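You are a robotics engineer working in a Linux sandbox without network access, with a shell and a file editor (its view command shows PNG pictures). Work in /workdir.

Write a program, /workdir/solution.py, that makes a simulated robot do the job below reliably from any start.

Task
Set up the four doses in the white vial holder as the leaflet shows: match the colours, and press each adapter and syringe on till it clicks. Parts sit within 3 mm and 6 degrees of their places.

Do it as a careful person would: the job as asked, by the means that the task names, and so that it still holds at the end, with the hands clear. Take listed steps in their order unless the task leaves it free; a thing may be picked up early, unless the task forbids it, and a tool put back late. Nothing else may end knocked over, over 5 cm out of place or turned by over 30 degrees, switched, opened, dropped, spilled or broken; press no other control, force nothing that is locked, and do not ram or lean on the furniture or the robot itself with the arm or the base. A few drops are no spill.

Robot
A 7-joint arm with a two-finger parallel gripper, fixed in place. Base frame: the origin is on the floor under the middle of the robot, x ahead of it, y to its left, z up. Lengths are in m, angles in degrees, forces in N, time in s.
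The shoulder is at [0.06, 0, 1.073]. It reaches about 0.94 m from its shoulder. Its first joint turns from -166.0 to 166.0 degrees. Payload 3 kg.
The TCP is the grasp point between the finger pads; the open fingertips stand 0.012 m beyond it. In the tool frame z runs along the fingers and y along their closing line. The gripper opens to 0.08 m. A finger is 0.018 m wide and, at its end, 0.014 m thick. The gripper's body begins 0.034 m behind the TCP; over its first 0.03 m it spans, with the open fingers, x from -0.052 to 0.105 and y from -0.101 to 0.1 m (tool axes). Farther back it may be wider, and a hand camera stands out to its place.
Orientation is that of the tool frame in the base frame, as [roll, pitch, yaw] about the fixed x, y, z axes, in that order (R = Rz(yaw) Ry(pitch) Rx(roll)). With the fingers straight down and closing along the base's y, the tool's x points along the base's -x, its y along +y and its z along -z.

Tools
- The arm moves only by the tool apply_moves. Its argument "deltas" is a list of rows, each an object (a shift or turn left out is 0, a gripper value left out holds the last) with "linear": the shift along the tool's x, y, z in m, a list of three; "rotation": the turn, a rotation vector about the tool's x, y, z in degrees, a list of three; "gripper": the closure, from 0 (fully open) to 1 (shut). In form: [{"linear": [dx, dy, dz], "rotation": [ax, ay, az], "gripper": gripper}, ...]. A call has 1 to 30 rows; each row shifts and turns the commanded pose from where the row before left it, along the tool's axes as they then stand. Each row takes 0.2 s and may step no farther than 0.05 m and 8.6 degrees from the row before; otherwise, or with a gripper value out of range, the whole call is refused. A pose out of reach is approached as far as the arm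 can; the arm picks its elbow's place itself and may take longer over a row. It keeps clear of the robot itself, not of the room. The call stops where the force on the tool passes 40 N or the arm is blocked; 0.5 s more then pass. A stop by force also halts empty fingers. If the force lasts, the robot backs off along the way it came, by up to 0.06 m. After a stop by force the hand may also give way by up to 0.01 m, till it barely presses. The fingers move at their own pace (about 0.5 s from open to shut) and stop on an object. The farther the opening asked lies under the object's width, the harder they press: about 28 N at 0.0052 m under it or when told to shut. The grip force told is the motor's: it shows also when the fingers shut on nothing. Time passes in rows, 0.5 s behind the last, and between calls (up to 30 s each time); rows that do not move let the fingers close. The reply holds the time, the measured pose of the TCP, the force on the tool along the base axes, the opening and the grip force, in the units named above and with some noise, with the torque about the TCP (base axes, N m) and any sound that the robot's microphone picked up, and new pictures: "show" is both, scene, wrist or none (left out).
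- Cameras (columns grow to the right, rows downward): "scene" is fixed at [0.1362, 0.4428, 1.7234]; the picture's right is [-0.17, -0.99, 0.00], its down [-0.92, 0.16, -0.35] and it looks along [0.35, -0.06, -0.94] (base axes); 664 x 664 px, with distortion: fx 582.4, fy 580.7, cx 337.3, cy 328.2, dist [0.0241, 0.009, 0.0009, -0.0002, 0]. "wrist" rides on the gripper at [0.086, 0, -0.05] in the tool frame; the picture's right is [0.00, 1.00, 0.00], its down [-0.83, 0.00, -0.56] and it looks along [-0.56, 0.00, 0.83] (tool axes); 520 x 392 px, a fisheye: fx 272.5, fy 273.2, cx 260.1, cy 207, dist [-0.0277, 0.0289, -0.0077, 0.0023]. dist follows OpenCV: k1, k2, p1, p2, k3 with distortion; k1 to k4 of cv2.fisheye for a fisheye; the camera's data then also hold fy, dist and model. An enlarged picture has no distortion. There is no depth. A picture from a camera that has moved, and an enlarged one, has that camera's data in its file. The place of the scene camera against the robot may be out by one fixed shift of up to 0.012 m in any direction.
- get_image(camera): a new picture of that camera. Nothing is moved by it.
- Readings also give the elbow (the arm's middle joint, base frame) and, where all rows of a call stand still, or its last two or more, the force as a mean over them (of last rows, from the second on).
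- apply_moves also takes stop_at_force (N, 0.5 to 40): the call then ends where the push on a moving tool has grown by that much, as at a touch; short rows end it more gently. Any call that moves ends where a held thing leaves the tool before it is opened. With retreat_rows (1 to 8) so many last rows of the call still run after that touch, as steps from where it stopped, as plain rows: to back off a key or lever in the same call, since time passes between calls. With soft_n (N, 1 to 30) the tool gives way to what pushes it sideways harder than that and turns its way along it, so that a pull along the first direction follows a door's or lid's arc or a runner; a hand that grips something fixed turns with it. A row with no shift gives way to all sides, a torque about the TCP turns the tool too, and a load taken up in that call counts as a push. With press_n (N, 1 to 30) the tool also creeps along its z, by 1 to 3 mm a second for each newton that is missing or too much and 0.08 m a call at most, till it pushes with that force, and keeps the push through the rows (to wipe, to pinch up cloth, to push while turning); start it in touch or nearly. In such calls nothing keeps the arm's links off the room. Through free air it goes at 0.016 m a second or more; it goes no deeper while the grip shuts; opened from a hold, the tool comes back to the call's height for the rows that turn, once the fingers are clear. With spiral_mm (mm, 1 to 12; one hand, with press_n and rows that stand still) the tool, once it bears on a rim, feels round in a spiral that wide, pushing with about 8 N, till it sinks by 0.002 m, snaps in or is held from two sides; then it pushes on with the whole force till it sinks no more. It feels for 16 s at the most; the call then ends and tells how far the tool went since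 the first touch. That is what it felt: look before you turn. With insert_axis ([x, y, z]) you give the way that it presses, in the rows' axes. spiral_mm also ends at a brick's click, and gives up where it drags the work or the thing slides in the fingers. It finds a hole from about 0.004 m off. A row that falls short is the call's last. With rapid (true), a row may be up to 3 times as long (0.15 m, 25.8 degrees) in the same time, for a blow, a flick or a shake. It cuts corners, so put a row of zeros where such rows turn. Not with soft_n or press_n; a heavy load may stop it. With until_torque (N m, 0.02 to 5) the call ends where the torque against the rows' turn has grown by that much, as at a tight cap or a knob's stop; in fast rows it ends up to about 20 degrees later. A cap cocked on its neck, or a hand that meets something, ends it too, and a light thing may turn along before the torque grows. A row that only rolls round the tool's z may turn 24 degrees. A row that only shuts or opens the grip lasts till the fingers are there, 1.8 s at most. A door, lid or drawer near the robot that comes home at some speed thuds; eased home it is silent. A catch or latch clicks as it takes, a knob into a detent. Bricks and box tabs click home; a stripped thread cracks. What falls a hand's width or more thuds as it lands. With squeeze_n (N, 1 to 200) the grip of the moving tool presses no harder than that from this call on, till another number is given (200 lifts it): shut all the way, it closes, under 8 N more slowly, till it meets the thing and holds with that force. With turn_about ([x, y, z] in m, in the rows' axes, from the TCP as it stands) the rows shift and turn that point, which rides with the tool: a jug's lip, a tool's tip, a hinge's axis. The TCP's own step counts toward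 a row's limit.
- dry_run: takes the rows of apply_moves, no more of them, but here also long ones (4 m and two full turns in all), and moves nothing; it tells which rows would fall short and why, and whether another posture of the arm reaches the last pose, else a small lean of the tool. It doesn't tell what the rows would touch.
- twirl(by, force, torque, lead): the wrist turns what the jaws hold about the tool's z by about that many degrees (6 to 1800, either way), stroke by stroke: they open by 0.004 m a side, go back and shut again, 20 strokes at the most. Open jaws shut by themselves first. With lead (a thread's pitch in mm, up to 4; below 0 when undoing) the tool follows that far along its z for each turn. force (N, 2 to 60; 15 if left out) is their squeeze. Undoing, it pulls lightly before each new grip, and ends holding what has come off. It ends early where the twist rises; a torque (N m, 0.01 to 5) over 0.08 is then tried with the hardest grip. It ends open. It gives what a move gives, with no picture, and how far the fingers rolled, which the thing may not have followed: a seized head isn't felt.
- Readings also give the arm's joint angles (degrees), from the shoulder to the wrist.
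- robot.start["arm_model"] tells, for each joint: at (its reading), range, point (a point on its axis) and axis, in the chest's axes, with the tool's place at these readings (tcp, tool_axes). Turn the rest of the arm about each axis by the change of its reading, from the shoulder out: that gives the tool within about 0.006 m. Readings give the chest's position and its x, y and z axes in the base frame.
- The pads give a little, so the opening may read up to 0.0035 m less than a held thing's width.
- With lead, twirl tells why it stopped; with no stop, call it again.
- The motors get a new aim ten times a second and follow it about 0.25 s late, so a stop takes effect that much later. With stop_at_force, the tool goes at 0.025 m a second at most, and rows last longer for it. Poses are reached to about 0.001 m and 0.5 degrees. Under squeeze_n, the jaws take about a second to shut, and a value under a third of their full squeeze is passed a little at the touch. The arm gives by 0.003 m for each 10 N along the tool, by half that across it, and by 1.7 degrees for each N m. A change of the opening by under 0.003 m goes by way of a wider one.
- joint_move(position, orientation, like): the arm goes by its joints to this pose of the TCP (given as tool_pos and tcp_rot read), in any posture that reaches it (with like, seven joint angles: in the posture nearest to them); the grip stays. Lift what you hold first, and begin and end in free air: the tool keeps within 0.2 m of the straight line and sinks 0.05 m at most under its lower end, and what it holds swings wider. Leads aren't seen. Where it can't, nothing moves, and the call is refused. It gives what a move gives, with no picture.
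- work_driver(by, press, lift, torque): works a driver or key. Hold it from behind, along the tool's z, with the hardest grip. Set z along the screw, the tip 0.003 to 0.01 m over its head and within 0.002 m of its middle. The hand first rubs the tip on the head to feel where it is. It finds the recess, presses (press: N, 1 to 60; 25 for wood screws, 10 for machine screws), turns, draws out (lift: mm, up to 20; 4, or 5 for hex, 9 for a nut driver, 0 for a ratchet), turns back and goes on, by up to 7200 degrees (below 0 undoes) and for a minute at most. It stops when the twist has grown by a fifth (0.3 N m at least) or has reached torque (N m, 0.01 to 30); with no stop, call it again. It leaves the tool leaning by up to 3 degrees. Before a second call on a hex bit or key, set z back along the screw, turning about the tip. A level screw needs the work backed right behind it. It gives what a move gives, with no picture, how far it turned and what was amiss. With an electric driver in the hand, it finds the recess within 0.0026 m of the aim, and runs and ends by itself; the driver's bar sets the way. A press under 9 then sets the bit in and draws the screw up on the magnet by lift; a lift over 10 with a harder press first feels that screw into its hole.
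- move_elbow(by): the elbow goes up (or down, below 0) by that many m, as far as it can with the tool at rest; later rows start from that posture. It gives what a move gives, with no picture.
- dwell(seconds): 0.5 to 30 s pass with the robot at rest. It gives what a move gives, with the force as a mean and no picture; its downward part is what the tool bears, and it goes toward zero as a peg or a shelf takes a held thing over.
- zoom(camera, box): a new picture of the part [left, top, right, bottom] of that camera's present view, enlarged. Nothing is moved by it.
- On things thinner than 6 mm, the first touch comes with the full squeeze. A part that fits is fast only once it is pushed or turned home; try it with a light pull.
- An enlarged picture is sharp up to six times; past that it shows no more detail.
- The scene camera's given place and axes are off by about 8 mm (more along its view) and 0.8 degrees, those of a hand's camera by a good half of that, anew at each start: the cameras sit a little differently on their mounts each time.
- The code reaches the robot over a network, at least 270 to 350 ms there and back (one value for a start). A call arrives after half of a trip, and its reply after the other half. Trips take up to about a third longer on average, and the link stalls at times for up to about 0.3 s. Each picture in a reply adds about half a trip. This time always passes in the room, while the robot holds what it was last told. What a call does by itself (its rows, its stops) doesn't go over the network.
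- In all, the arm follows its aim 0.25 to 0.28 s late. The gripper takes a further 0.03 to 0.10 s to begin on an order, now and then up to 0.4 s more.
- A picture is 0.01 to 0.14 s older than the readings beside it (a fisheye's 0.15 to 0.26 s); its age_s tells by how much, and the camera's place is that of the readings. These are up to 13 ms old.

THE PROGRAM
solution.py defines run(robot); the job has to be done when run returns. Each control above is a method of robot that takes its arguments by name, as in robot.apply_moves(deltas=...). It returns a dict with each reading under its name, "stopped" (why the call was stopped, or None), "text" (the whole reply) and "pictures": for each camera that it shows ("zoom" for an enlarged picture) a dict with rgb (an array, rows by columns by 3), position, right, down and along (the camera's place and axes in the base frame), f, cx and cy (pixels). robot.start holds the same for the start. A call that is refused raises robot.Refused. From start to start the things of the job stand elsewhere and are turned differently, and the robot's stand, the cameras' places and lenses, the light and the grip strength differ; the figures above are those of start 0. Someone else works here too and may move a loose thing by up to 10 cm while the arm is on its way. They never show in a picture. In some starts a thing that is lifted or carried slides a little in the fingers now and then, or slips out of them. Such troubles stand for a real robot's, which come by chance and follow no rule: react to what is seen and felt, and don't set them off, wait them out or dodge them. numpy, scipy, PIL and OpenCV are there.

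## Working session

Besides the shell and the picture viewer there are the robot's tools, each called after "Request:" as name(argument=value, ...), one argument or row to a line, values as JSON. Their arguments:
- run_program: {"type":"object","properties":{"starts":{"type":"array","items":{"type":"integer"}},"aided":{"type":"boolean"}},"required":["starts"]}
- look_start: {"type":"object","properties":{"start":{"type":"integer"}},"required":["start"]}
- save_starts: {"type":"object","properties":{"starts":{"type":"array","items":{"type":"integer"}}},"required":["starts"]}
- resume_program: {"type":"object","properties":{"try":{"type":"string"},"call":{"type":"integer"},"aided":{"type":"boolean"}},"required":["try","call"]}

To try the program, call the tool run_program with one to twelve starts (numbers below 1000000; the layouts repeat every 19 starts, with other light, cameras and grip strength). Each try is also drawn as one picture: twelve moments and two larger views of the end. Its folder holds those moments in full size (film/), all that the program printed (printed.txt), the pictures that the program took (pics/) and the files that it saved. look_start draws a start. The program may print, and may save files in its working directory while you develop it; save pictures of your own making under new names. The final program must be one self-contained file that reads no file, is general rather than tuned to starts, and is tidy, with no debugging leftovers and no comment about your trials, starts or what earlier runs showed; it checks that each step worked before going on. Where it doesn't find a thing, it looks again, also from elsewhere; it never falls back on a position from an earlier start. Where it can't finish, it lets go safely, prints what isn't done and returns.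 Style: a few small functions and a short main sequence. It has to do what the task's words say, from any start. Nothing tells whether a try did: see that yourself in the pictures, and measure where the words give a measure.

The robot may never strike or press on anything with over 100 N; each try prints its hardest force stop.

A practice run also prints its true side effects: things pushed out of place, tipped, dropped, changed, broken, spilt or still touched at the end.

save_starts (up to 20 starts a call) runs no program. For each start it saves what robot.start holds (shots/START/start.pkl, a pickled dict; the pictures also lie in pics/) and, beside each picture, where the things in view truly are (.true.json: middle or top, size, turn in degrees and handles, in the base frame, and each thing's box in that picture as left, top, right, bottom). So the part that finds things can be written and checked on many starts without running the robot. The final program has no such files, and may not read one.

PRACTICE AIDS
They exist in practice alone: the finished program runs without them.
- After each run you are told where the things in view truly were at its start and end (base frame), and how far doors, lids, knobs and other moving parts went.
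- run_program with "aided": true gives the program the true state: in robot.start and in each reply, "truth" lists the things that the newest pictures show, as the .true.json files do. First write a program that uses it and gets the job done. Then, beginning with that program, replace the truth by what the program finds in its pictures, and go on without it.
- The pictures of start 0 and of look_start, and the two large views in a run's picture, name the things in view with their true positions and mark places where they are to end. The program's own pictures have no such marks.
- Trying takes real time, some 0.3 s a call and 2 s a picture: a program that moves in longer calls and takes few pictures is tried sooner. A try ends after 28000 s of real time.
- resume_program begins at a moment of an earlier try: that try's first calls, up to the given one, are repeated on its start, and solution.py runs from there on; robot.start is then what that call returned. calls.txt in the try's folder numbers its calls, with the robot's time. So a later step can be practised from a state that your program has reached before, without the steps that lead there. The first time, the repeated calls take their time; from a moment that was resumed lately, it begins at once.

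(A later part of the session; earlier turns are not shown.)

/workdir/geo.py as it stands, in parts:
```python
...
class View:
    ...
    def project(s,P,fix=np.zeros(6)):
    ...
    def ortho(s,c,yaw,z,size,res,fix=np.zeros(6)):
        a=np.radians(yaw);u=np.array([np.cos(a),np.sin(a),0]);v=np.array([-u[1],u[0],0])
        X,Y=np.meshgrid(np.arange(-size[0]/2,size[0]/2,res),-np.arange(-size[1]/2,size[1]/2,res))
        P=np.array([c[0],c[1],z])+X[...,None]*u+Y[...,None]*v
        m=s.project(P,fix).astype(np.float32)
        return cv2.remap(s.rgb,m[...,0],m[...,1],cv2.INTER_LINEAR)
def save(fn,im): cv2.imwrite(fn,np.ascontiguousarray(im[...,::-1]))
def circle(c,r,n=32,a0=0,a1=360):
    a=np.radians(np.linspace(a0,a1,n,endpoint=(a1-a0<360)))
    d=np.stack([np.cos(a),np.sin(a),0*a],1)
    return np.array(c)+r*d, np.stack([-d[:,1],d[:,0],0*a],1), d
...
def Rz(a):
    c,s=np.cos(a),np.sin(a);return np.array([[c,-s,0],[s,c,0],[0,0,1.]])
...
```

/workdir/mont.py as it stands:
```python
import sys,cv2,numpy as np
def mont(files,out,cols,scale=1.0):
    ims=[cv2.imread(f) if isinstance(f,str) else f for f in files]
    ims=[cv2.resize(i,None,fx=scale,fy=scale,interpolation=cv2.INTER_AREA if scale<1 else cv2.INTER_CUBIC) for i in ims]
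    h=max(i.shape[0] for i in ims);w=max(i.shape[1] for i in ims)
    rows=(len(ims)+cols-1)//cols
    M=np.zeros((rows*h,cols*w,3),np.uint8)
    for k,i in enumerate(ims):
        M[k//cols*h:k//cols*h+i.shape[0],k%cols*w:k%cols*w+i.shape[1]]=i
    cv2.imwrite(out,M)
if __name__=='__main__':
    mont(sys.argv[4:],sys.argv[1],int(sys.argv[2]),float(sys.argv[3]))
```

Request:
run_program(
  starts=[0],
)

```text
start 0: the program ran to its end; ended at 68 s after 56 calls; force stops 0; side effects: none; picture: runs/005_start0/film.png
truly, at the start (base frame, m): neck plate middle [0.534, 0.578, 0.746], turned -44.0 degrees; blue band vial middle [0.343, 0.455, 0.775], turned -144.0 degrees; red band vial middle [0.198, 0.53, 0.775], turned -67.0 degrees; green band vial middle [0.389, 0.726, 0.775], turned -62.0 degrees; yellow band vial middle [0.278, 0.63, 0.775], turned -23.0 degrees; blue vial adapter middle [0.355, 0.345, 0.757], turned -53.0 degrees; blue band syringe middle [0.682, 0.402, 0.811], turned -51.0 degrees; red vial adapter middle [0.306, 0.529, 0.757], turned 39.0 degrees; red band syringe middle [0.597, 0.332, 0.811], turned -51.0 degrees; green vial adapter middle [0.43, 0.264, 0.757], turned 114.0 degrees; green band syringe middle [0.64, 0.367, 0.811], turned -51.0 degrees; yellow vial adapter middle [0.502, 0.145, 0.757], turned 25.0 degrees; yellow band syringe middle [0.551, 0.297, 0.811], turned -51.0 degrees
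truly, at the end (base frame, m): neck plate middle [0.534, 0.578, 0.746], turned -44.0 degrees; blue band vial middle [0.343, 0.455, 0.775], turned -144.0 degrees; red band vial middle [0.198, 0.53, 0.775], turned -67.0 degrees; green band vial middle [0.389, 0.726, 0.775], turned -62.0 degrees; yellow band vial middle [0.278, 0.63, 0.775], turned -23.0 degrees; blue vial adapter middle [0.355, 0.345, 0.757], turned -53.0 degrees; blue band syringe middle [0.682, 0.402, 0.811], turned -51.0 degrees; red vial adapter middle [0.306, 0.529, 0.757], turned 39.0 degrees; red band syringe middle [0.597, 0.332, 0.811], turned -51.0 degrees; green vial adapter middle [0.43, 0.264, 0.757], turned 114.0 degrees; green band syringe middle [0.64, 0.367, 0.811], turned -51.0 degrees; yellow band syringe middle [0.551, 0.297, 0.811], turned -51.0 degrees; syringe stand middle [0.617, 0.349, 0.76], turned -51.0 degrees; dose leaflet middle [0.704, 0.672, 0.873], turned -39.0 degrees; red tape gun middle [0.168, 0.732, 0.769], turned 55.0 degrees
truly, parts that move: brown ward carton right bottom flap turns from 90 (shut) to 0 (open) degrees: -0 at the start, -0 to -0 on the way, -0 at the end; brown ward carton right wall turns from 90 (shut) to 0 (open) degrees: 2 at the start, 2 to 2 on the way, 2 at the end; left spill locker door turns from 0 (shut) to 105 (open) degrees: 0 at the start, 0 to 0 on the way, 0 at the end
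-0.8, 0.4, -0.8] w 0.0798 q [58.4, -5.4, -23.1, 144.6, -3.1, 40.3, 37.4] None
go [0.43  0.264 0.765] err [ 0.3 -0.2  1.1] [ 0.2  0.1 -0.1] t 30.1 F [-0.2, -0.9, 0.6] w 0.0798 q [52.3, 24.6, -12.7, 142.9, 22.8, 14.1, 18.7] None
    [0.4302, 0.2637, 0.766] [179.9, -0.1, 179.9]
    [0.4302, 0.2637, 0.766] [179.9, -0.1, 179.9]
go [0.4302 0.2637 0.95  ] err [ 0.6  0.9 -1.6] [-0.  -0.1 -0.1] t 35.2 F [-0.3, -1.1, -0.1] w 0.0798 q [60.0, -5.3, -24.7, 144.4, -3.3, 40.3, 38.0] None
go [0.537 0.392 0.95 ] err [-0.6  1.3 -0.1] [-0.57  0.28 -0.  ] t 37.3 F [-0.6, 0.4, -0.4] w 0.0798 q [63.3, 21.9, -25.6, 110.0, 11.6, 51.2, 77.0] None
go [0.537 0.392 0.88 ] err [ 0.4 -0.6 -0.3] [0.35 0.07 0.1 ] t 38.6 F [0.5, 0.4, -0.1] w 0.0798 q [60.7, 28.2, -22.4, 112.2, 16.0, 42.4, 73.7] None
    [0.537, 0.3915, 0.8796] [179.8, -0.3, 135.1]
    [0.537, 0.3915, 0.8796] [179.8, -0.3, 135.1]
go [0.537  0.3915 0.95  ] err [-0.6  0.2 -1.4] [0. 0. 0.] t 43.2 F [0.4, 0.2, -1.5] w 0.0798 q [62.1, 21.3, -24.4, 111.0, 11.7, 49.9, 76.6] None
go [0.597 0.332 0.95 ] err [-0.5 -0.2  1.4] [-0.  0.  0.] t 44.6 F [-0.2, -0.5, 0.2] w 0.0798 q [54.4, 23.5, -24.7, 107.4, 12.3, 51.7, 62.8] None
go [0.597 0.332 0.9  ] err [0.2 0.2 1.6] [ 0.01 -0.14 -0.1 ] t 46.1 F [-0.3, 0.8, -0.1] w 0.0798 q [54.9, 28.5, -25.0, 108.4, 16.0, 46.4, 60.6] None
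    [0.5966, 0.3324, 0.9011] [179.9, 0.1, 140.9]
    [0.5966, 0.3324, 0.9011] [179.9, 0.1, 140.9]
go [0.5966 0.3324 0.95  ] err [-0.1 -0.9  0. ] [0. 0. 0.] t 50.5 F [-0.2, -0.1, -0.3] w 0.0798 q [55.8, 23.9, -26.2, 107.4, 13.1, 51.5, 62.4] None
go [0.574 0.538 0.95 ] err [ 1.2 -0.3 -1.3] [-0.35 -0.07 -0.  ] t 55.8 F [0.2, -0.2, 0.8] w 0.0798 q [40.9, 43.2, 7.7, 72.7, -6.1, 64.7, -85.8] None
go [0.574 0.538 0.87 ] err [-0.   0.3  2.7] [ 0.5   0.21 -0.2 ] t 57.2 F [0.5, 0.1, 1.0] w 0.0798 q [42.0, 48.2, 5.8, 75.5, -4.7, 56.4, -86.3] None
    [0.5739, 0.5382, 0.8716] [-179.9, 0.5, -45.2]
    [0.574, 0.5382, 0.8717] [-179.9, 0.5, -45.2]
go [0.574  0.5382 0.95  ] err [-0.8  0.2 -1.6] [0. 0. 0.] t 61.7 F [0.0, -0.6, -1.2] w 0.0798 q [41.5, 42.7, 6.8, 73.6, -4.6, 63.9, -86.2] None
go [0.427 0.502 0.95 ] err [ 1.  -0.7 -0.1] [ 0.14 -0.42 -0.1 ] t 63.3 F [0.6, -0.1, 0.3] w 0.0798 q [44.2, 20.5, 10.3, 110.0, -5.0, 49.6, -77.9] None
go [0.427 0.502 0.85 ] err [0.1 1.2 0.3] [-0.21  0.07  0.2 ] t 65.0 F [0.1, -0.9, -0.2] w 0.0798 q [46.3, 30.4, 7.8, 110.9, -6.4, 39.3, -77.1] None
    [0.4273, 0.5029, 0.8504] [179.8, -0.1, -44.8]
    [0.4273, 0.5029, 0.8503] [179.8, -0.1, -44.8]
```

```bash
cd /workdir; R=runs/005_start0; python3 mont.py tmp/a.png 4 1 $R/pics/*zoom.png; head -30 $R/printed.txt | cut -c1-100
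```

```text
go [0.139  0.3793 0.95  ] err [-0.3  0.  -1.1] [0. 0. 0.] t 1.3 F [1.1, -0.2, 0.5] w 0.0798 q [76.6,
go [0.198 0.53  0.95 ] err [0.7 1.  0.8] [-0.07  0.21  0.1 ] t 3.6 F [-0.1, 0.3, 0.2] w 0.0798 q [75
go [0.198 0.53  0.84 ] err [ 0.4 -0.5  0.6] [ 0.14 -0.28 -0.  ] t 5.1 F [-0.2, -0.5, 1.0] w 0.0798 q
    [0.1988, 0.5294, 0.8402] [-179.9, 0.3, -135.0]
    [0.1988, 0.5294, 0.8402] [-179.9, 0.3, -135.0]
go [0.1988 0.5294 0.95  ] err [-0.4  0.  -0.3] [0. 0. 0.] t 9.9 F [0.1, -0.2, 0.2] w 0.0798 q [76.7,
go [0.198 0.53  0.95 ] err [-1.1  0.  -0.5] [ 0.14 -0.28 -0.  ] t 11.0 F [-0.2, -0.6, 0.5] w 0.0798 
go [0.198 0.53  0.8  ] err [ 0.8 -0.9  0.7] [-0.28  0.28  0.  ] t 12.7 F [0.0, -0.1, 0.2] w 0.0798 q
    [0.1988, 0.5287, 0.8008] [180.0, -0.4, -135.0]
    [0.1988, 0.5287, 0.8007] [180.0, -0.4, -135.0]
go [0.1988 0.5287 0.95  ] err [-0.5 -0.7 -1.3] [0. 0. 0.] t 17.6 F [-0.6, -0.3, -1.0] w 0.0798 q [76
go [0.43  0.264 0.95 ] err [-1.6  0.3  0.6] [ 0.3  0.1 -0.2] t 20.4 F [0.4, 0.0, 0.4] w 0.0798 q [53
go [0.43  0.264 0.8  ] err [ 1.2 -1.   1. ] [-0.3  0.1 -0.1] t 22.2 F [-0.4, -0.3, 0.2] w 0.0798 q [
    [0.431, 0.2635, 0.8002] [-179.7, 0.0, 179.9]
    [0.431, 0.2635, 0.8002] [-179.7, 0.0, 179.9]
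go [0.431  0.2635 0.95  ] err [-1.  -1.1  0.6] [-0.  -0.1 -0. ] t 27.1 F [-0.5, -0.2, -1.1] w 0.0798
go [0.43  0.264 0.95 ] err [ 0.4  0.3 -0.9] [ 0.2 -0.1  0.4] t 28.2 F [-0.8, 0.4, -0.8] w 0.0798 q [
go [0.43  0.264 0.765] err [ 0.3 -0.2  1.1] [ 0.2  0.1 -0.1] t 30.1 F [-0.2, -0.9, 0.6] w 0.0798 q [
    [0.4302, 0.2637, 0.766] [179.9, -0.1, 179.9]
    [0.4302, 0.2637, 0.766] [179.9, -0.1, 179.9]
go [0.4302 0.2637 0.95  ] err [ 0.6  0.9 -1.6] [-0.  -0.1 -0.1] t 35.2 F [-0.3, -1.1, -0.1] w 0.0798
go [0.537 0.392 0.95 ] err [-0.6  1.3 -0.1] [-0.57  0.28 -0.  ] t 37.3 F [-0.6, 0.4, -0.4] w 0.0798 
go [0.537 0.392 0.88 ] err [ 0.4 -0.6 -0.3] [0.35 0.07 0.1 ] t 38.6 F [0.5, 0.4, -0.1] w 0.0798 q [6
    [0.537, 0.3915, 0.8796] [179.8, -0.3, 135.1]
    [0.537, 0.3915, 0.8796] [179.8, -0.3, 135.1]
go [0.537  0.3915 0.95  ] err [-0.6  0.2 -1.4] [0. 0. 0.] t 43.2 F [0.4, 0.2, -1.5] w 0.0798 q [62.1
go [0.597 0.332 0.95 ] err [-0.5 -0.2  1.4] [-0.  0.  0.] t 44.6 F [-0.2, -0.5, 0.2] w 0.0798 q [54.
go [0.597 0.332 0.9  ] err [0.2 0.2 1.6] [ 0.01 -0.14 -0.1 ] t 46.1 F [-0.3, 0.8, -0.1] w 0.0798 q [
    [0.5966, 0.3324, 0.9011] [179.9, 0.1, 140.9]
    [0.5966, 0.3324, 0.9011] [179.9, 0.1, 140.9]
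```

View /workdir/tmp/a.png

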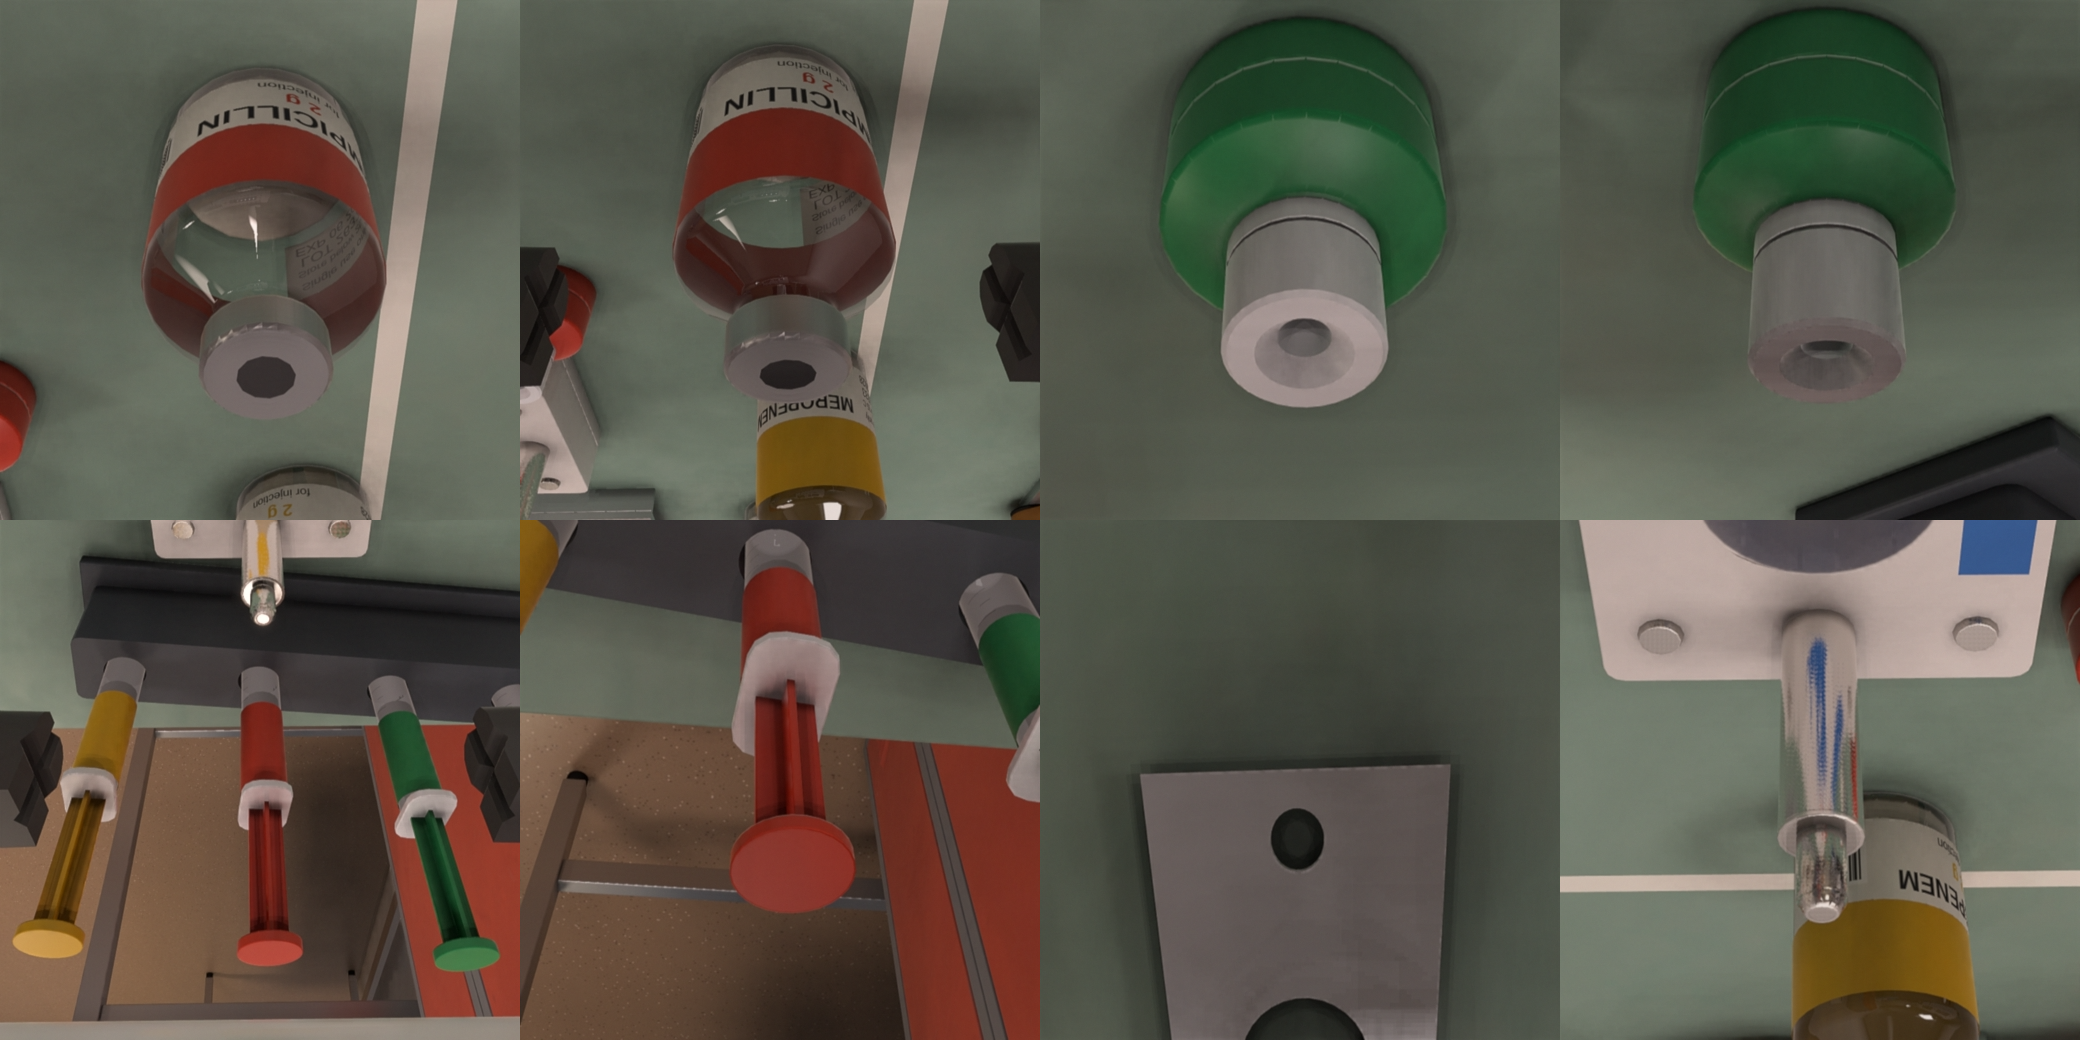

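```bash
cd /workdir; cat > t3.py <<'E'
from geo import *
np.set_printoptions(suppress=True,precision=2,linewidth=200)
L=pickle.load(open('runs/005_start0/log.pkl','rb'))
fix=np.r_[np.array([-0.52,1.83,0.15])/1000,np.radians([-0.21-0.11,0.32,0.41])]
V=[View(l['pic']) for l in L[1::2]]
def fit(circles,c0,name):
    # circles: list of (name,z0,r0,[(view,[(x,y),...])])
    def res(x):
        out=[]
        for k,(n,z,r,obs) in enumerate(circles):
            P=circle([x[0],x[1],0.74+x[2+2*k]],x[3+2*k],1440)[0]
            for vi,pts in obs:
                q=V[vi].project(P,fix)
                for p in pts:
                    p=np.array(p)-[520*(vi%4),520*(vi//4)]
                    d=np.linalg.norm(q-p,axis=1);i=d.argmin();t=q[(i+1)%1440]-q[i-1];t/=np.linalg.norm(t)
                    out.append(t[0]*(q[i]-p)[1]-t[1]*(q[i]-p)[0])
        return np.array(out)
    x=np.r_[c0,np.array([[c[1],c[2]] for c in circles]).ravel()/1000]
    s=least_squares(res,x,x_scale=1e-3,diff_step=1e-4);x=s.x
    print(name,x[:2]*1000,'rms',np.std(s.fun))
    for k,c in enumerate(circles): print('   ',c[0],x[2+2*k:4+2*k]*1000)
fit([('cap',69,10,[(0,[(200,372),(332,372),(266,418)]),(1,[(724,368),(850,368),(788,401)])]),
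     ('stopper',69,4.5,[(0,[(237,377),(296,377),(266,356),(266,398)]),(1,[(760,374),(816,374),(788,360),(788,388)])]),
     ('capbot',61,10,[(0,[(266,294),(204,335)]),(1,[(788,293),(727,325)])]),
     ('bandtop',45,21,[(0,[(266,180),(143,275),(386,272)]),(1,[(786,176),(673,250),(896,250)])]),
     ('bandbot',30,21,[(0,[(262,123),(160,178),(370,180)]),(1,[(785,108),(692,146),(873,140)])]),
     ],[0.198,0.53],'vial')
fit([('top',34,7,[(2,[(1222,348),(1388,348),(1305,407)]),(3,[(1748,362),(1905,360),(1827,402)])]),
     ('funnel',34,4.3,[(2,[(1254,353),(1355,353),(1305,389)]),(3,[(1779,365),(1875,365),(1827,390)])]),
     ('skirt',19,14.5,[(2,[(1160,215),(1447,218),(1305,116)]),(3,[(1694,198),(1955,196),(1825,117)])]),
     ('line',9,14.5,[(2,[(1305,58),(1178,125),(1430,125)]),(3,[(1825,55),(1710,112),(1940,112)])]),
     ('bot',0,14.5,[(2,[(1305,16)]),(3,[(1825,8)])]),
     ('luerbot',22,7,[(2,[(1305,197),(1229,245)]),(3,[(1825,200),(1755,232)])]),
     ],[0.43,0.264],'adapter')
fit([('cap',136,8.3,[(5,[(730,868),(855,868),(792,913),(792,822)]),(4,[(237,951),(303,951),(270,966)])]),
     ('bandbot',55,7,[(5,[(778,567),(745,590),(813,590)]),(4,[(262,702),(242,711),(282,711)])]),
     ('flangefront',95,14,[(5,[(789,638)]),(4,[(266,788)])]),
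     ('flangeback',95,14,[(5,[(750,752)]),(4,[(250,829)])]),
     ('stand',40,7,[(5,[(777,530),(745,550),(810,550)]),(4,[(260,667),(241,677),(280,677)])]),
     ],[0.597,0.332],'syringe')
# post: axis known
c=np.array([0.45726,0.47176])+Rz(np.radians(-45.05))[:2,:2]@[-0.131,0]
fit([('base',22,6.3,[(7,[(1820,612),(1784,640),(1857,640)])]),
     ('shoulder',60,6.3,[(7,[(1778,836),(1864,836),(1821,814)])]),
     ('tip',72,2.3,[(7,[(1805,913),(1838,913),(1821,923),(1821,904)])]),
     ],c,'post')
print(c)
for vi in(6,):
    im=V[vi].ortho([0.534+0.09,0.578-0.087],-44,0.753,(0.08,0.07),0.0001,fix);save('tmp/a.png',im)
E
python3 t3.py
```

```text
vial [198.18 531.23] rms 1.0436975172400014
    cap [67.69 10.06]
    stopper [68.48  4.45]
    capbot [60.85 10.08]
    bandtop [46.02 21.38]
    bandbot [28.03 22.61]
adapter [430.74 264.18] rms 1.2382351735842052
    top [33.43  7.46]
    funnel [33.74  4.54]
    skirt [16.51 14.46]
    line [ 7.3  14.44]
    bot [ 0.4  15.13]
    luerbot [20.88  7.6 ]
syringe [596.29 333.67] rms 2.7676154137192372
    cap [137.13   8.93]
    bandbot [58.99  7.9 ]
    flangefront [98.   13.86]
    flangeback [96.83 14.02]
    stand [41.83  8.7 ]
post [-344.85 1258.56] rms 4.356764780300822
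    base [-767.48   47.38]
    shoulder [-500.6    46.62]
    tip [-484.49  127.86]
[0.36 0.56]
```

View /workdir/tmp/a.png

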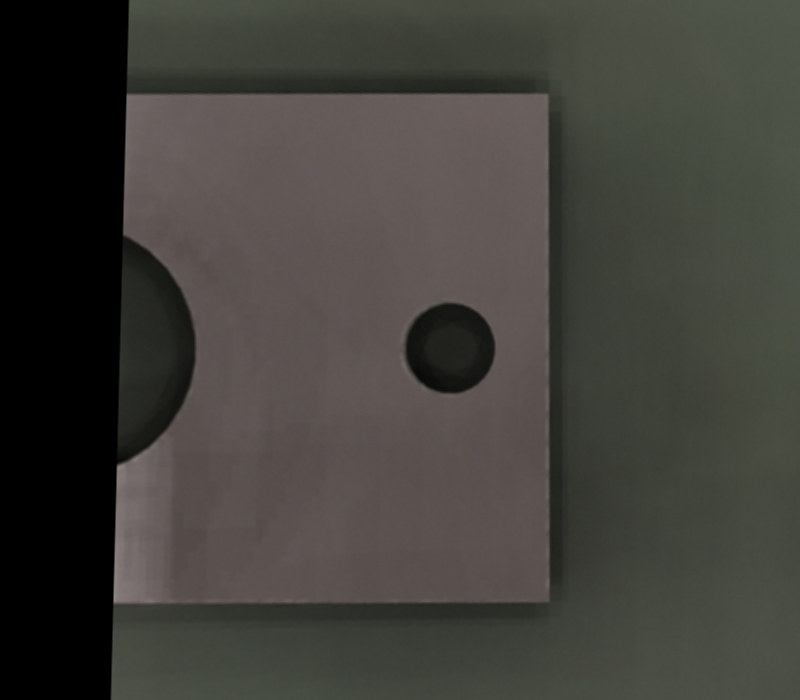

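```bash
cd /workdir; cat > base.py <<'E'
import numpy as np, pickle, cv2
from scipy.spatial.transform import Rotation as Rot
Z=np.array([0,0,1.])
np.set_printoptions(suppress=True,precision=2,linewidth=200)
MOUNT=np.array([[0,1,0],[-0.8272,0,-0.562],[-0.562,0,0.8272]]).T
def down(yaw,lean=0):
    a=np.radians(yaw)
    R=np.array([[np.cos(a),np.sin(a),0],[np.sin(a),-np.cos(a),0],[0,0,-1.]])
    return R@Rot.from_euler('y',lean,degrees=True).as_matrix()
class Arm:
    def __init__(s,robot):
        s.robot=robot; s.r=robot.start; s.log=[]; s.cp=s.p; s.cR=s.R
    @property
    def p(s): return np.array(s.r['tool_pos'])
    @property
    def R(s): return Rot.from_euler('xyz',s.r['tcp_rot'],degrees=True).as_matrix()
    def go(s,p,R=None,step=0.04,grip=None,still=1,**kw):
        R=s.cR if R is None else R; p=np.array(p,float)
        rv=Rot.from_matrix(s.cR.T@R).as_rotvec(); d=p-s.cp
        n=int(max(1,np.ceil(np.linalg.norm(d)/step),np.ceil(np.degrees(np.linalg.norm(rv))/8.4)))
        rows=[];Rc=s.cR
        for i in range(n):
            rows.append({'linear':(Rc.T@d/n).tolist(),'rotation':np.degrees(rv/n).tolist()})
            Rc=Rc@Rot.from_rotvec(rv/n).as_matrix()
        if grip is not None: rows[0]['gripper']=grip
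        rows+=[{}]*still
        s.r=s.robot.apply_moves(deltas=rows,**kw)
        s.cp,s.cR=p,R
        if s.r['stopped']: s.cp=p-d/np.linalg.norm(d)*np.dot(p-s.p,d/np.linalg.norm(d))
        extra=[l for l in s.r['text'].split('\n') if l.split(':')[0] not in('time','tool_pos','tcp_rot','force','mean force','moment','grip_width','grasp_force','joint angles','elbow',"joints allow a turn about the tool's z of",'chest position','chest axes')]
        print('go',p*1000,'err',(s.p-p)*1000,np.degrees(Rot.from_matrix(s.R@R.T).as_rotvec()),'t',s.r['time'],'F',s.r.get('mean force',s.r['force']),s.r['moment'],'w',s.r['grip_width'],s.r['grasp_force'],extra)
        return s.r
    def grip(s,w,**kw):
        return s.go(s.cp,grip=1-w/0.08,still=2,**kw)
    def shot(s,cam='wrist',box=None):
        r=s.robot.get_image(camera=cam) if box is None else s.robot.zoom(camera=cam,box=box)
        pic=r['pictures'][cam if box is None else 'zoom']
        s.log.append(dict(pic=pic,p=s.p,R=s.R,cp=s.cp,cR=s.cR,truth=r.get('truth')))
        if cam=='wrist':
            s.vR=Rot.from_matrix(np.array([pic['right'],pic['down'],pic['along']]).T@MOUNT.T).as_matrix()
            s.vp=pic['position']-s.vR@[0.086,0,-0.05]
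            print('  cam-cmd',(s.vp-s.cp)*1000,np.degrees(Rot.from_matrix(s.vR@s.cR.T).as_rotvec()),'read-cam',(s.p-s.vp)*1000,np.degrees(Rot.from_matrix(s.R@s.vR.T).as_rotvec()))
        return pic
    def exact(s,p,R,box=[160,130,360,330],n=2):
        for k in range(n):
            s.shot('wrist',box)
            s.go(s.cp+p-s.vp,R@s.vR.T@s.cR)
        s.shot('wrist',box)
        print('  exact',(s.vp-p)*1000,np.degrees(Rot.from_matrix(s.vR@R.T).as_rotvec()))
    def save(s): pickle.dump(s.log,open('log.pkl','wb'))
H=np.array([0.45726,0.47176,0.762]);U=np.array([np.cos(np.radians(-45.05)),np.sin(np.radians(-45.05)),0]);Vv=np.cross(Z,U)
def at(p,z): return np.array([p[0],p[1],z])
def well(k): return H+U*(k-1.5)*0.062
E
cat base.py > solution.py; cat >> solution.py <<'E'
def run(robot):
    A=Arm(robot)
    for k,(P,yaw) in enumerate([([0.343,0.455],225),([0.1982,0.5305],225),([0.389,0.726],225),([0.278,0.630],225)]):
        R=down(yaw)
        A.go(at(P,0.92),R,grip=0.5)
        A.go(at(P,0.81))
        A.exact(at(P,0.81),R,n=1)
        A.grip(0)
        A.shot('wrist',[160,130,360,330])
        A.go(at(P,0.90))
        R=down(225 if k<3 else 150)
        A.go(at(well(k),0.90),R)
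        A.go(at(well(k),0.838),R)
        A.exact(at(well(k),0.838),R,n=2 if k==0 else 1)
        A.go(A.cp-0.032*Z,step=0.004,stop_at_force=4)
        A.shot('wrist',[160,130,360,330])
        A.grip(0.04)
        A.go(A.cp+0.09*Z)
    A.go([0.33,0.40,1.05],down(260))
    A.shot('scene')
    A.save()
E
```

```text
(no output)
```

Request:
run_program(
  starts=[0],
)

```text
start 0: the program ran to its end; ended at 99 s after 72 calls; force stops 0; side effects: none; picture: runs/006_start0/film.png
truly, at the start (base frame, m): neck plate middle [0.534, 0.578, 0.746], turned -44.0 degrees; blue band vial middle [0.343, 0.455, 0.775], turned -144.0 degrees; red band vial middle [0.198, 0.53, 0.775], turned -67.0 degrees; green band vial middle [0.389, 0.726, 0.775], turned -62.0 degrees; yellow band vial middle [0.278, 0.63, 0.775], turned -23.0 degrees; blue vial adapter middle [0.355, 0.345, 0.757], turned -53.0 degrees; blue band syringe middle [0.682, 0.402, 0.811], turned -51.0 degrees; red vial adapter middle [0.306, 0.529, 0.757], turned 39.0 degrees; red band syringe middle [0.597, 0.332, 0.811], turned -51.0 degrees; green vial adapter middle [0.43, 0.264, 0.757], turned 114.0 degrees; green band syringe middle [0.64, 0.367, 0.811], turned -51.0 degrees; yellow vial adapter middle [0.502, 0.145, 0.757], turned 25.0 degrees; yellow band syringe middle [0.551, 0.297, 0.811], turned -51.0 degrees
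truly, at the end (base frame, m): neck plate middle [0.534, 0.578, 0.746], turned -44.0 degrees; blue band vial middle [0.391, 0.537, 0.781], turned -144.0 degrees; red band vial middle [0.435, 0.494, 0.781], turned -67.0 degrees; green band vial middle [0.48, 0.45, 0.781], turned -62.0 degrees; yellow band vial middle [0.523, 0.405, 0.781], turned -98.0 degrees; blue vial adapter middle [0.355, 0.345, 0.757], turned -53.0 degrees; blue band syringe middle [0.682, 0.402, 0.811], turned -51.0 degrees; red vial adapter middle [0.306, 0.529, 0.757], turned 39.0 degrees; red band syringe middle [0.597, 0.332, 0.811], turned -51.0 degrees; green vial adapter middle [0.43, 0.264, 0.757], turned 114.0 degrees; green band syringe middle [0.64, 0.367, 0.811], turned -51.0 degrees; yellow vial adapter middle [0.502, 0.145, 0.757], turned 25.0 degrees; yellow band syringe middle [0.551, 0.297, 0.811], turned -51.0 degrees; syringe stand middle [0.617, 0.349, 0.76], turned -51.0 degrees
truly, parts that move: brown ward carton right bottom flap turns from 90 (shut) to 0 (open) degrees: -0 at the start, -0 to -0 on the way, -0 at the end; brown ward carton right wall turns from 90 (shut) to 0 (open) degrees: 2 at the start, 2 to 2 on the way, 2 at the end; brown ward carton right top flap turns from 90 (shut) to 0 (open) degrees: -0 at the start, -0 to -0 on the way, -0 at the end; left spill locker door turns from 0 (shut) to 105 (open) degrees: 0 at the start, 0 to 0 on the way, 0 at the end
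 ] err [ 0.67  0.02 -0.2 ] [-0.09 -0.15  0.03] t 70.3 F [-0.1, -0.1, -0.6] [-0.02, 0.0, -0.01] w 0.0403 0.0 []
go [278. 630. 920.] err [-0.4  0.9  0.4] [-0.07 -0.07  0.  ] t 72.8 F [0.2, 0.2, 0.6] [0.02, -0.01, -0.01] w 0.0403 0.0 []
go [278. 630. 810.] err [-0.5 -0.5 -0.2] [-0.07 -0.07  0.  ] t 74.6 F [-0.9, 0.3, -0.8] [0.01, -0.03, 0.0] w 0.0403 0.0 []
  cam-cmd [-0.91 -0.55 -0.4 ] [-0.1  -0.    0.02] read-cam [0.41 0.05 0.2 ] [ 0.02 -0.07 -0.02]
go [278.91 630.55 810.4 ] err [-0.31 -0.55 -0.9 ] [-0.17 -0.07  0.02] t 76.4 F [-0.6, 0.1, -0.2] [0.02, 0.02, 0.0] w 0.0403 0.0 []
  cam-cmd [-0.63 -0.2  -0.82] [-0.2   0.    0.05] read-cam [ 0.32 -0.34 -0.08] [ 0.04 -0.07 -0.03]
  exact [ 0.28  0.34 -0.42] [-0.11  0.    0.03]
go [278.91 630.55 810.4 ] err [-0.31 -0.55 -0.8 ] [-0.17 -0.07  0.02] t 78.7 F [0.17, -0.1, 0.17] [0.02, 0.02, 0.0] w 0.0195 28.2 []
  cam-cmd [-0.64 -0.2  -0.72] [-0.2   0.    0.05] read-cam [ 0.33 -0.35 -0.08] [ 0.04 -0.07 -0.03]
go [278. 630. 900.] err [0.4 0.2 0.1] [-0.17 -0.07  0.02] t 80.9 F [0.8, -0.4, -0.7] [-0.03, 0.05, -0.02] w 0.0195 27.8 []
go [522.96 405.94 900.  ] err [ 1.04 -0.44  0.9 ] [-0.04  0.14  0.  ] t 83.8 F [0.4, 0.6, -0.8] [0.0, 0.03, 0.04] w 0.0195 28.1 []
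go [522.96 405.94 838.  ] err [1.14 0.26 1.  ] [0.05 0.09 0.1 ] t 85.3 F [-0.7, -0.8, -1.0] [-0.01, -0.01, 0.03] w 0.0195 28.2 []
  cam-cmd [0.71 0.72 0.99] [-0.09  0.22  0.11] read-cam [ 0.43 -0.46  0.01] [ 0.14 -0.13 -0.01]
go [522.26 405.23 837.01] err [ 0.14 -0.33  0.49] [-0.16 -0.09 -0.29] t 87.1 F [0.5, -0.4, -1.3] [-0.01, 0.0, 0.01] w 0.0195 27.6 []
  cam-cmd [-0.03  0.22  0.48] [-0.26 -0.07 -0.28] read-cam [ 0.17 -0.55  0.  ] [ 0.1  -0.02 -0.01]
  exact [-0.73 -0.49 -0.5 ] [-0.17 -0.29 -0.39]
go [522.26 405.23 805.01] err [ 0.74  0.07 10.89] [-0.16 -0.09 -0.29] t 90.0 F [0.5, -0.4, 0.5] [-0.03, 0.04, 0.03] w 0.0195 28.0 ["stopped in row 8: the force on the tool changed by as much as was asked; the commanded pose now lies on the row's line, as far along as the tool got"]
  cam-cmd [ 0.75  0.62 -0.14] [-0.27 -0.03 -0.28] read-cam [-0.   -0.54  0.14] [ 0.12 -0.06 -0.02]
go [522.26 405.23 815.9 ] err [ 0.84 -0.03  0.  ] [-0.16 -0.09 -0.29] t 92.3 F [0.06, -0.1, -0.11] [0.02, 0.02, -0.01] w 0.0407 0.0 []
go [522.26 405.23 905.9 ] err [-0.36 -0.03 -0.2 ] [-0.16 -0.09 -0.29] t 94.0 F [-0.8, -1.2, 1.1] [0.02, 0.02, 0.0] w 0.0407 0.1 []
go [ 330.  400. 1050.] err [-0.2  0.   0.5] [-0.21 -0.06 -0.1 ] t 97.9 F [-0.3, 0.8, -0.1] [-0.01, -0.01, -0.01] w 0.0407 0.0 []
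```

```bash
cd /workdir; R=runs/006_start0; cut -c1-175 $R/printed.txt | head -64; python3 mont.py tmp/a.png 4 0.8 $(ls $R/pics/*zoom.png | head -7) $(ls $R/pics/*scene.png | tail -1)
```

```text
go [343. 455. 920.] err [ 0.4  0.1 -0.7] [ 0.14 -0.14  0.1 ] t 2.4 F [-0.9, 0.9, 0.0] [-0.02, -0.02, 0.01] w 0.04 0.0 []
go [343. 455. 810.] err [ 1.   0.  -0.8] [0. 0. 0.] t 4.0 F [-0.1, 0.1, -0.6] [0.02, 0.03, 0.02] w 0.04 0.0 []
  cam-cmd [ 0.54  0.47 -0.94] [-0.08  0.06  0.03] read-cam [ 0.46 -0.47  0.14] [ 0.08 -0.06 -0.03]
go [342.46 454.53 810.94] err [ 1.04 -0.33 -0.54] [-0.08  0.06  0.03] t 6.0 F [0.1, 0.8, -0.1] [-0.02, 0.03, -0.01] w 0.04 0.1 []
  cam-cmd [ 0.98 -0.14 -0.75] [-0.13  0.11  0.05] read-cam [ 0.06 -0.19  0.21] [ 0.06 -0.05 -0.02]
  exact [ 0.44 -0.61  0.19] [-0.06  0.05  0.02]
go [342.46 454.53 810.94] err [ 1.04 -0.33 -0.64] [-0.08  0.06  0.03] t 8.2 F [0.2, 0.03, 0.01] [0.01, -0.03, 0.02] w 0.0197 28.0 []
  cam-cmd [ 0.99 -0.15 -0.86] [-0.14  0.1   0.04] read-cam [ 0.05 -0.18  0.21] [ 0.06 -0.05 -0.02]
go [343. 455. 900.] err [ 0.   0.3 -0.1] [-0.08  0.06  0.03] t 10.4 F [-0.7, -0.3, -0.5] [-0.01, 0.02, -0.01] w 0.0197 28.1 []
go [391.56 537.58 900.  ] err [-1.26  0.92 -1.1 ] [0. 0. 0.] t 12.1 F [0.2, -0.3, -0.8] [-0.02, 0.02, -0.01] w 0.0197 27.9 []
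go [391.56 537.58 838.  ] err [ 0.04 -0.28 -0.5 ] [0. 0. 0.] t 13.5 F [0.3, -0.1, -0.1] [0.0, 0.0, -0.01] w 0.0197 27.8 []
  cam-cmd [-0.45  0.02 -0.44] [-0.07  0.07  0.04] read-cam [ 0.49 -0.3  -0.06] [ 0.07 -0.07 -0.04]
go [392.   537.56 838.44] err [ 0.8   0.64 -0.84] [-0.07  0.07  0.04] t 15.4 F [0.0, 0.6, 0.0] [-0.03, 0.0, -0.02] w 0.0197 28.3 []
  cam-cmd [ 0.55  1.01 -1.17] [-0.14  0.11  0.06] read-cam [ 0.25 -0.37  0.32] [ 0.08 -0.04 -0.02]
go [391.01 536.57 839.17] err [ 0.49  0.83 -0.87] [-0.14  0.11  0.06] t 17.2 F [-0.1, 0.4, -1.7] [0.01, 0.01, 0.01] w 0.0197 27.6 []
  cam-cmd [ 0.45  1.19 -1.  ] [-0.23  0.14  0.09] read-cam [ 0.05 -0.36  0.13] [ 0.09 -0.04 -0.02]
  exact [-0.1   0.18  0.17] [-0.09  0.04  0.02]
go [391.01 536.57 807.17] err [-0.21  0.23  9.33] [-0.14  0.11  0.06] t 20.3 F [-0.4, -0.3, 1.2] [0.02, -0.02, 0.01] w 0.0197 27.8 ["stopped in row 8: the force on the tool ch
  cam-cmd [-0.32  0.39 -0.49] [-0.23  0.1   0.09] read-cam [ 0.11 -0.16  0.49] [ 0.09  0.   -0.03]
go [391.01 536.57 816.5 ] err [ 0.19 -0.17  0.  ] [-0.22  0.04  0.06] t 22.5 F [0.88, -1.22, 0.06] [0.02, 0.02, 0.02] w 0.0399 0.1 []
go [391.01 536.57 906.5 ] err [ 0.29 -0.17 -1.2 ] [-0.14  0.11  0.06] t 24.2 F [1.3, 0.8, 0.2] [-0.01, 0.02, -0.01] w 0.0401 0.2 []
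go [198.2 530.5 920. ] err [ 0.5 -0.1  0.8] [-0.   -0.14 -0.  ] t 26.2 F [-0.6, 0.5, -0.7] [0.02, -0.02, -0.01] w 0.0401 0.1 []
go [198.2 530.5 810. ] err [ 0.2  0.1 -0.2] [-0.07 -0.07  0.  ] t 27.9 F [0.0, 0.4, 0.7] [0.0, 0.03, 0.02] w 0.0401 0.0 []
  cam-cmd [-0.12  0.25 -0.5 ] [-0.09  0.01  0.02] read-cam [ 0.32 -0.15  0.3 ] [ 0.02 -0.08 -0.02]
go [198.32 530.25 810.5 ] err [-0.02  0.35 -0.7 ] [-0.09  0.01  0.02] t 29.7 F [-0.3, -0.5, -1.1] [0.0, 0.03, 0.0] w 0.0401 0.1 []
  cam-cmd [-0.23  0.5  -1.01] [-0.18  0.02  0.03] read-cam [ 0.21 -0.14  0.31] [ 0.09 -0.01 -0.01]
  exact [-0.11  0.24 -0.51] [-0.09  0.01  0.01]
go [198.32 530.25 810.5 ] err [-0.02  0.25 -0.6 ] [-0.16 -0.06  0.02] t 32.0 F [-0.1, -0.01, -0.13] [-0.05, -0.05, 0.0] w 0.0194 27.8 []
  cam-cmd [-0.21  0.48 -1.01] [-0.21 -0.01  0.04] read-cam [ 0.19 -0.22  0.41] [ 0.05 -0.05 -0.02]
go [198.2 530.5 900. ] err [-0.7  1.5  0.3] [-0.16 -0.06  0.02] t 34.2 F [-0.2, 0.5, -0.6] [-0.07, -0.01, 0.0] w 0.0194 27.5 []
go [435.36 493.7  900.  ] err [ 1.54  0.   -0.4 ] [-0.07 -0.07  0.  ] t 36.5 F [-0.7, -0.8, -0.9] [0.03, -0.02, -0.01] w 0.0194 27.7 []
go [435.36 493.7  838.  ] err [-0.16 -1.    0.2 ] [ 0.07 -0.07  0.  ] t 37.9 F [-0.1, 0.1, -0.5] [0.03, 0.01, 0.03] w 0.0194 27.6 []
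  cam-cmd [-0.08 -0.45 -0.11] [-0.1   0.01  0.03] read-cam [-0.08 -0.55  0.31] [ 0.17 -0.08 -0.03]
go [435.44 494.15 838.11] err [ 0.06 -0.35 -0.51] [-0.17 -0.07  0.03] t 39.8 F [-1.2, 0.3, -0.9] [0.0, 0.03, 0.0] w 0.0194 28.1 []
  cam-cmd [ 0.24 -0.01 -0.34] [-0.21  0.02  0.04] read-cam [-0.18 -0.33 -0.17] [ 0.04 -0.08 -0.02]
  exact [ 0.32  0.43 -0.23] [-0.11  0.01  0.02]
go [435.44 494.15 806.11] err [0.76 0.35 9.89] [-0.17 -0.07  0.03] t 42.8 F [-0.5, 1.0, 0.6] [0.01, -0.02, -0.01] w 0.0194 28.3 ["stopped in row 8: the force on the tool chang
  cam-cmd [ 0.45  0.72 -0.07] [-0.18 -0.01  0.06] read-cam [ 0.31 -0.37  0.07] [ 0.01 -0.05 -0.03]
go [435.44 494.15 816.  ] err [-0.34  0.65 -0.1 ] [-0.17 -0.07  0.03] t 45.0 F [0.08, -0.04, 0.13] [-0.02, 0.02, 0.0] w 0.0405 0.0 []
go [435.44 494.15 906.  ] err [ 0.36  0.45 -0.3 ] [-0.17 -0.07  0.03] t 46.8 F [0.0, 0.3, -0.5] [0.01, -0.01, 0.0] w 0.0405 0.0 []
go [389. 726. 920.] err [-0.4  0.5 -0.8] [-0.07 -0.07  0.  ] t 49.3 F [-0.6, -0.2, 0.2] [-0.01, -0.04, 0.03] w 0.0405 0.0 []
go [389. 726. 810.] err [-0.5  0.6 -0.4] [-0.07 -0.07  0.  ] t 51.0 F [0.0, 0.1, -0.8] [-0.05, -0.03, -0.01] w 0.0405 0.1 []
  cam-cmd [-0.61  0.76 -0.39] [-0.09 -0.    0.02] read-cam [ 0.11 -0.16 -0.01] [ 0.01 -0.07 -0.02]
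go [389.61 725.24 810.39] err [-0.31  0.06 -0.59] [-0.16 -0.08  0.02] t 52.8 F [0.6, 0.3, -0.5] [0.03, -0.01, 0.01] w 0.0405 0.0 []
  cam-cmd [-0.21  0.3  -0.49] [-0.17  0.    0.03] read-cam [-0.09 -0.25 -0.1 ] [ 0.02 -0.08 -0.01]
  exact [ 0.39 -0.45 -0.1 ] [-0.09  0.01  0.01]
go [389.61 725.24 810.39] err [-0.31  0.06 -0.49] [-0.16 -0.08  0.02] t 55.1 F [0.28, -0.15, 0.05] [-0.04, 0.03, -0.03] w 0.0193 28.2 []
  cam-cmd [-0.3   0.29 -0.59] [-0.19 -0.01  0.03] read-cam [-0.   -0.24  0.1 ] [ 0.03 -0.07 -0.01]
go [389. 726. 900.] err [-0.4  0.  -0.2] [-0.16 -0.08  0.02] t 57.4 F [-0.8, -0.3, 0.0] [0.01, 0.0, 0.01] w 0.0193 28.5 []
go [479.16 449.82 900.  ] err [-0.56  0.38  0.4 ] [-0.07 -0.07  0.  ] t 60.1 F [0.4, -0.2, -1.1] [0.0, -0.03, 0.02] w 0.0193 28.2 []
go [479.16 449.82 838.  ] err [-0.16 -0.82  0.4 ] [-0.07 -0.07  0.  ] t 61.6 F [0.6, 0.1, -0.8] [0.01, 0.01, -0.01] w 0.0193 28.5 []
  cam-cmd [-0.47 -0.26  0.41] [-0.09 -0.01  0.03] read-cam [ 0.31 -0.56 -0.01] [ 0.02 -0.06 -0.03]
go [479.63 450.08 837.59] err [-0.63  0.22  0.71] [-0.17 -0.08  0.03] t 63.5 F [0.9, 0.3, -0.7] [0.0, 0.02, 0.01] w 0.0193 27.5 []
  cam-cmd [-0.56  0.37  0.7 ] [-0.18  0.01  0.05] read-cam [-0.07 -0.15  0.01] [ 0.02 -0.09 -0.02]
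  exact [-0.09  0.63  0.29] [-0.09  0.02  0.02]
go [479.63 450.08 805.59] err [ 0.07 -0.28 10.31] [-0.17 -0.08  0.03] t 66.5 F [-0.5, -0.5, 1.1] [0.01, -0.02, -0.01] w 0.0193 27.6 ["stopped in row 8: the force on the tool c
  cam-cmd [ 0.08  0.05 -0.3 ] [-0.19 -0.02  0.04] read-cam [-0.01 -0.33  0.3 ] [ 0.03 -0.07 -0.01]
go [479.63 450.08 815.9 ] err [ 0.17 -0.28  0.  ] [-0.17 -0.08  0.03] t 68.7 F [-0.03, 0.02, 0.05] [-0.03, 0.0, 0.0] w 0.0403 0.1 []
go [479.63 450.08 905.9 ] err [ 0.67  0.02 -0.2 ] [-0.09 -0.15  0.03] t 70.3 F [-0.1, -0.1, -0.6] [-0.02, 0.0, -0.01] w 0.0403 0.0 []
go [278. 630. 920.] err [-0.4  0.9  0.4] [-0.07 -0.07  0.  ] t 72.8 F [0.2, 0.2, 0.6] [0.02, -0.01, -0.01] w 0.0403 0.0 []
go [278. 630. 810.] err [-0.5 -0.5 -0.2] [-0.07 -0.07  0.  ] t 74.6 F [-0.9, 0.3, -0.8] [0.01, -0.03, 0.0] w 0.0403 0.0 []
  cam-cmd [-0.91 -0.55 -0.4 ] [-0.1  -0.    0.02] read-cam [0.41 0.05 0.2 ] [ 0.02 -0.07 -0.02]
go [278.91 630.55 810.4 ] err [-0.31 -0.55 -0.9 ] [-0.17 -0.07  0.02] t 76.4 F [-0.6, 0.1, -0.2] [0.02, 0.02, 0.0] w 0.0403 0.0 []
  cam-cmd [-0.63 -0.2  -0.82] [-0.2   0.    0.05] read-cam [ 0.32 -0.34 -0.08] [ 0.04 -0.07 -0.03]
```

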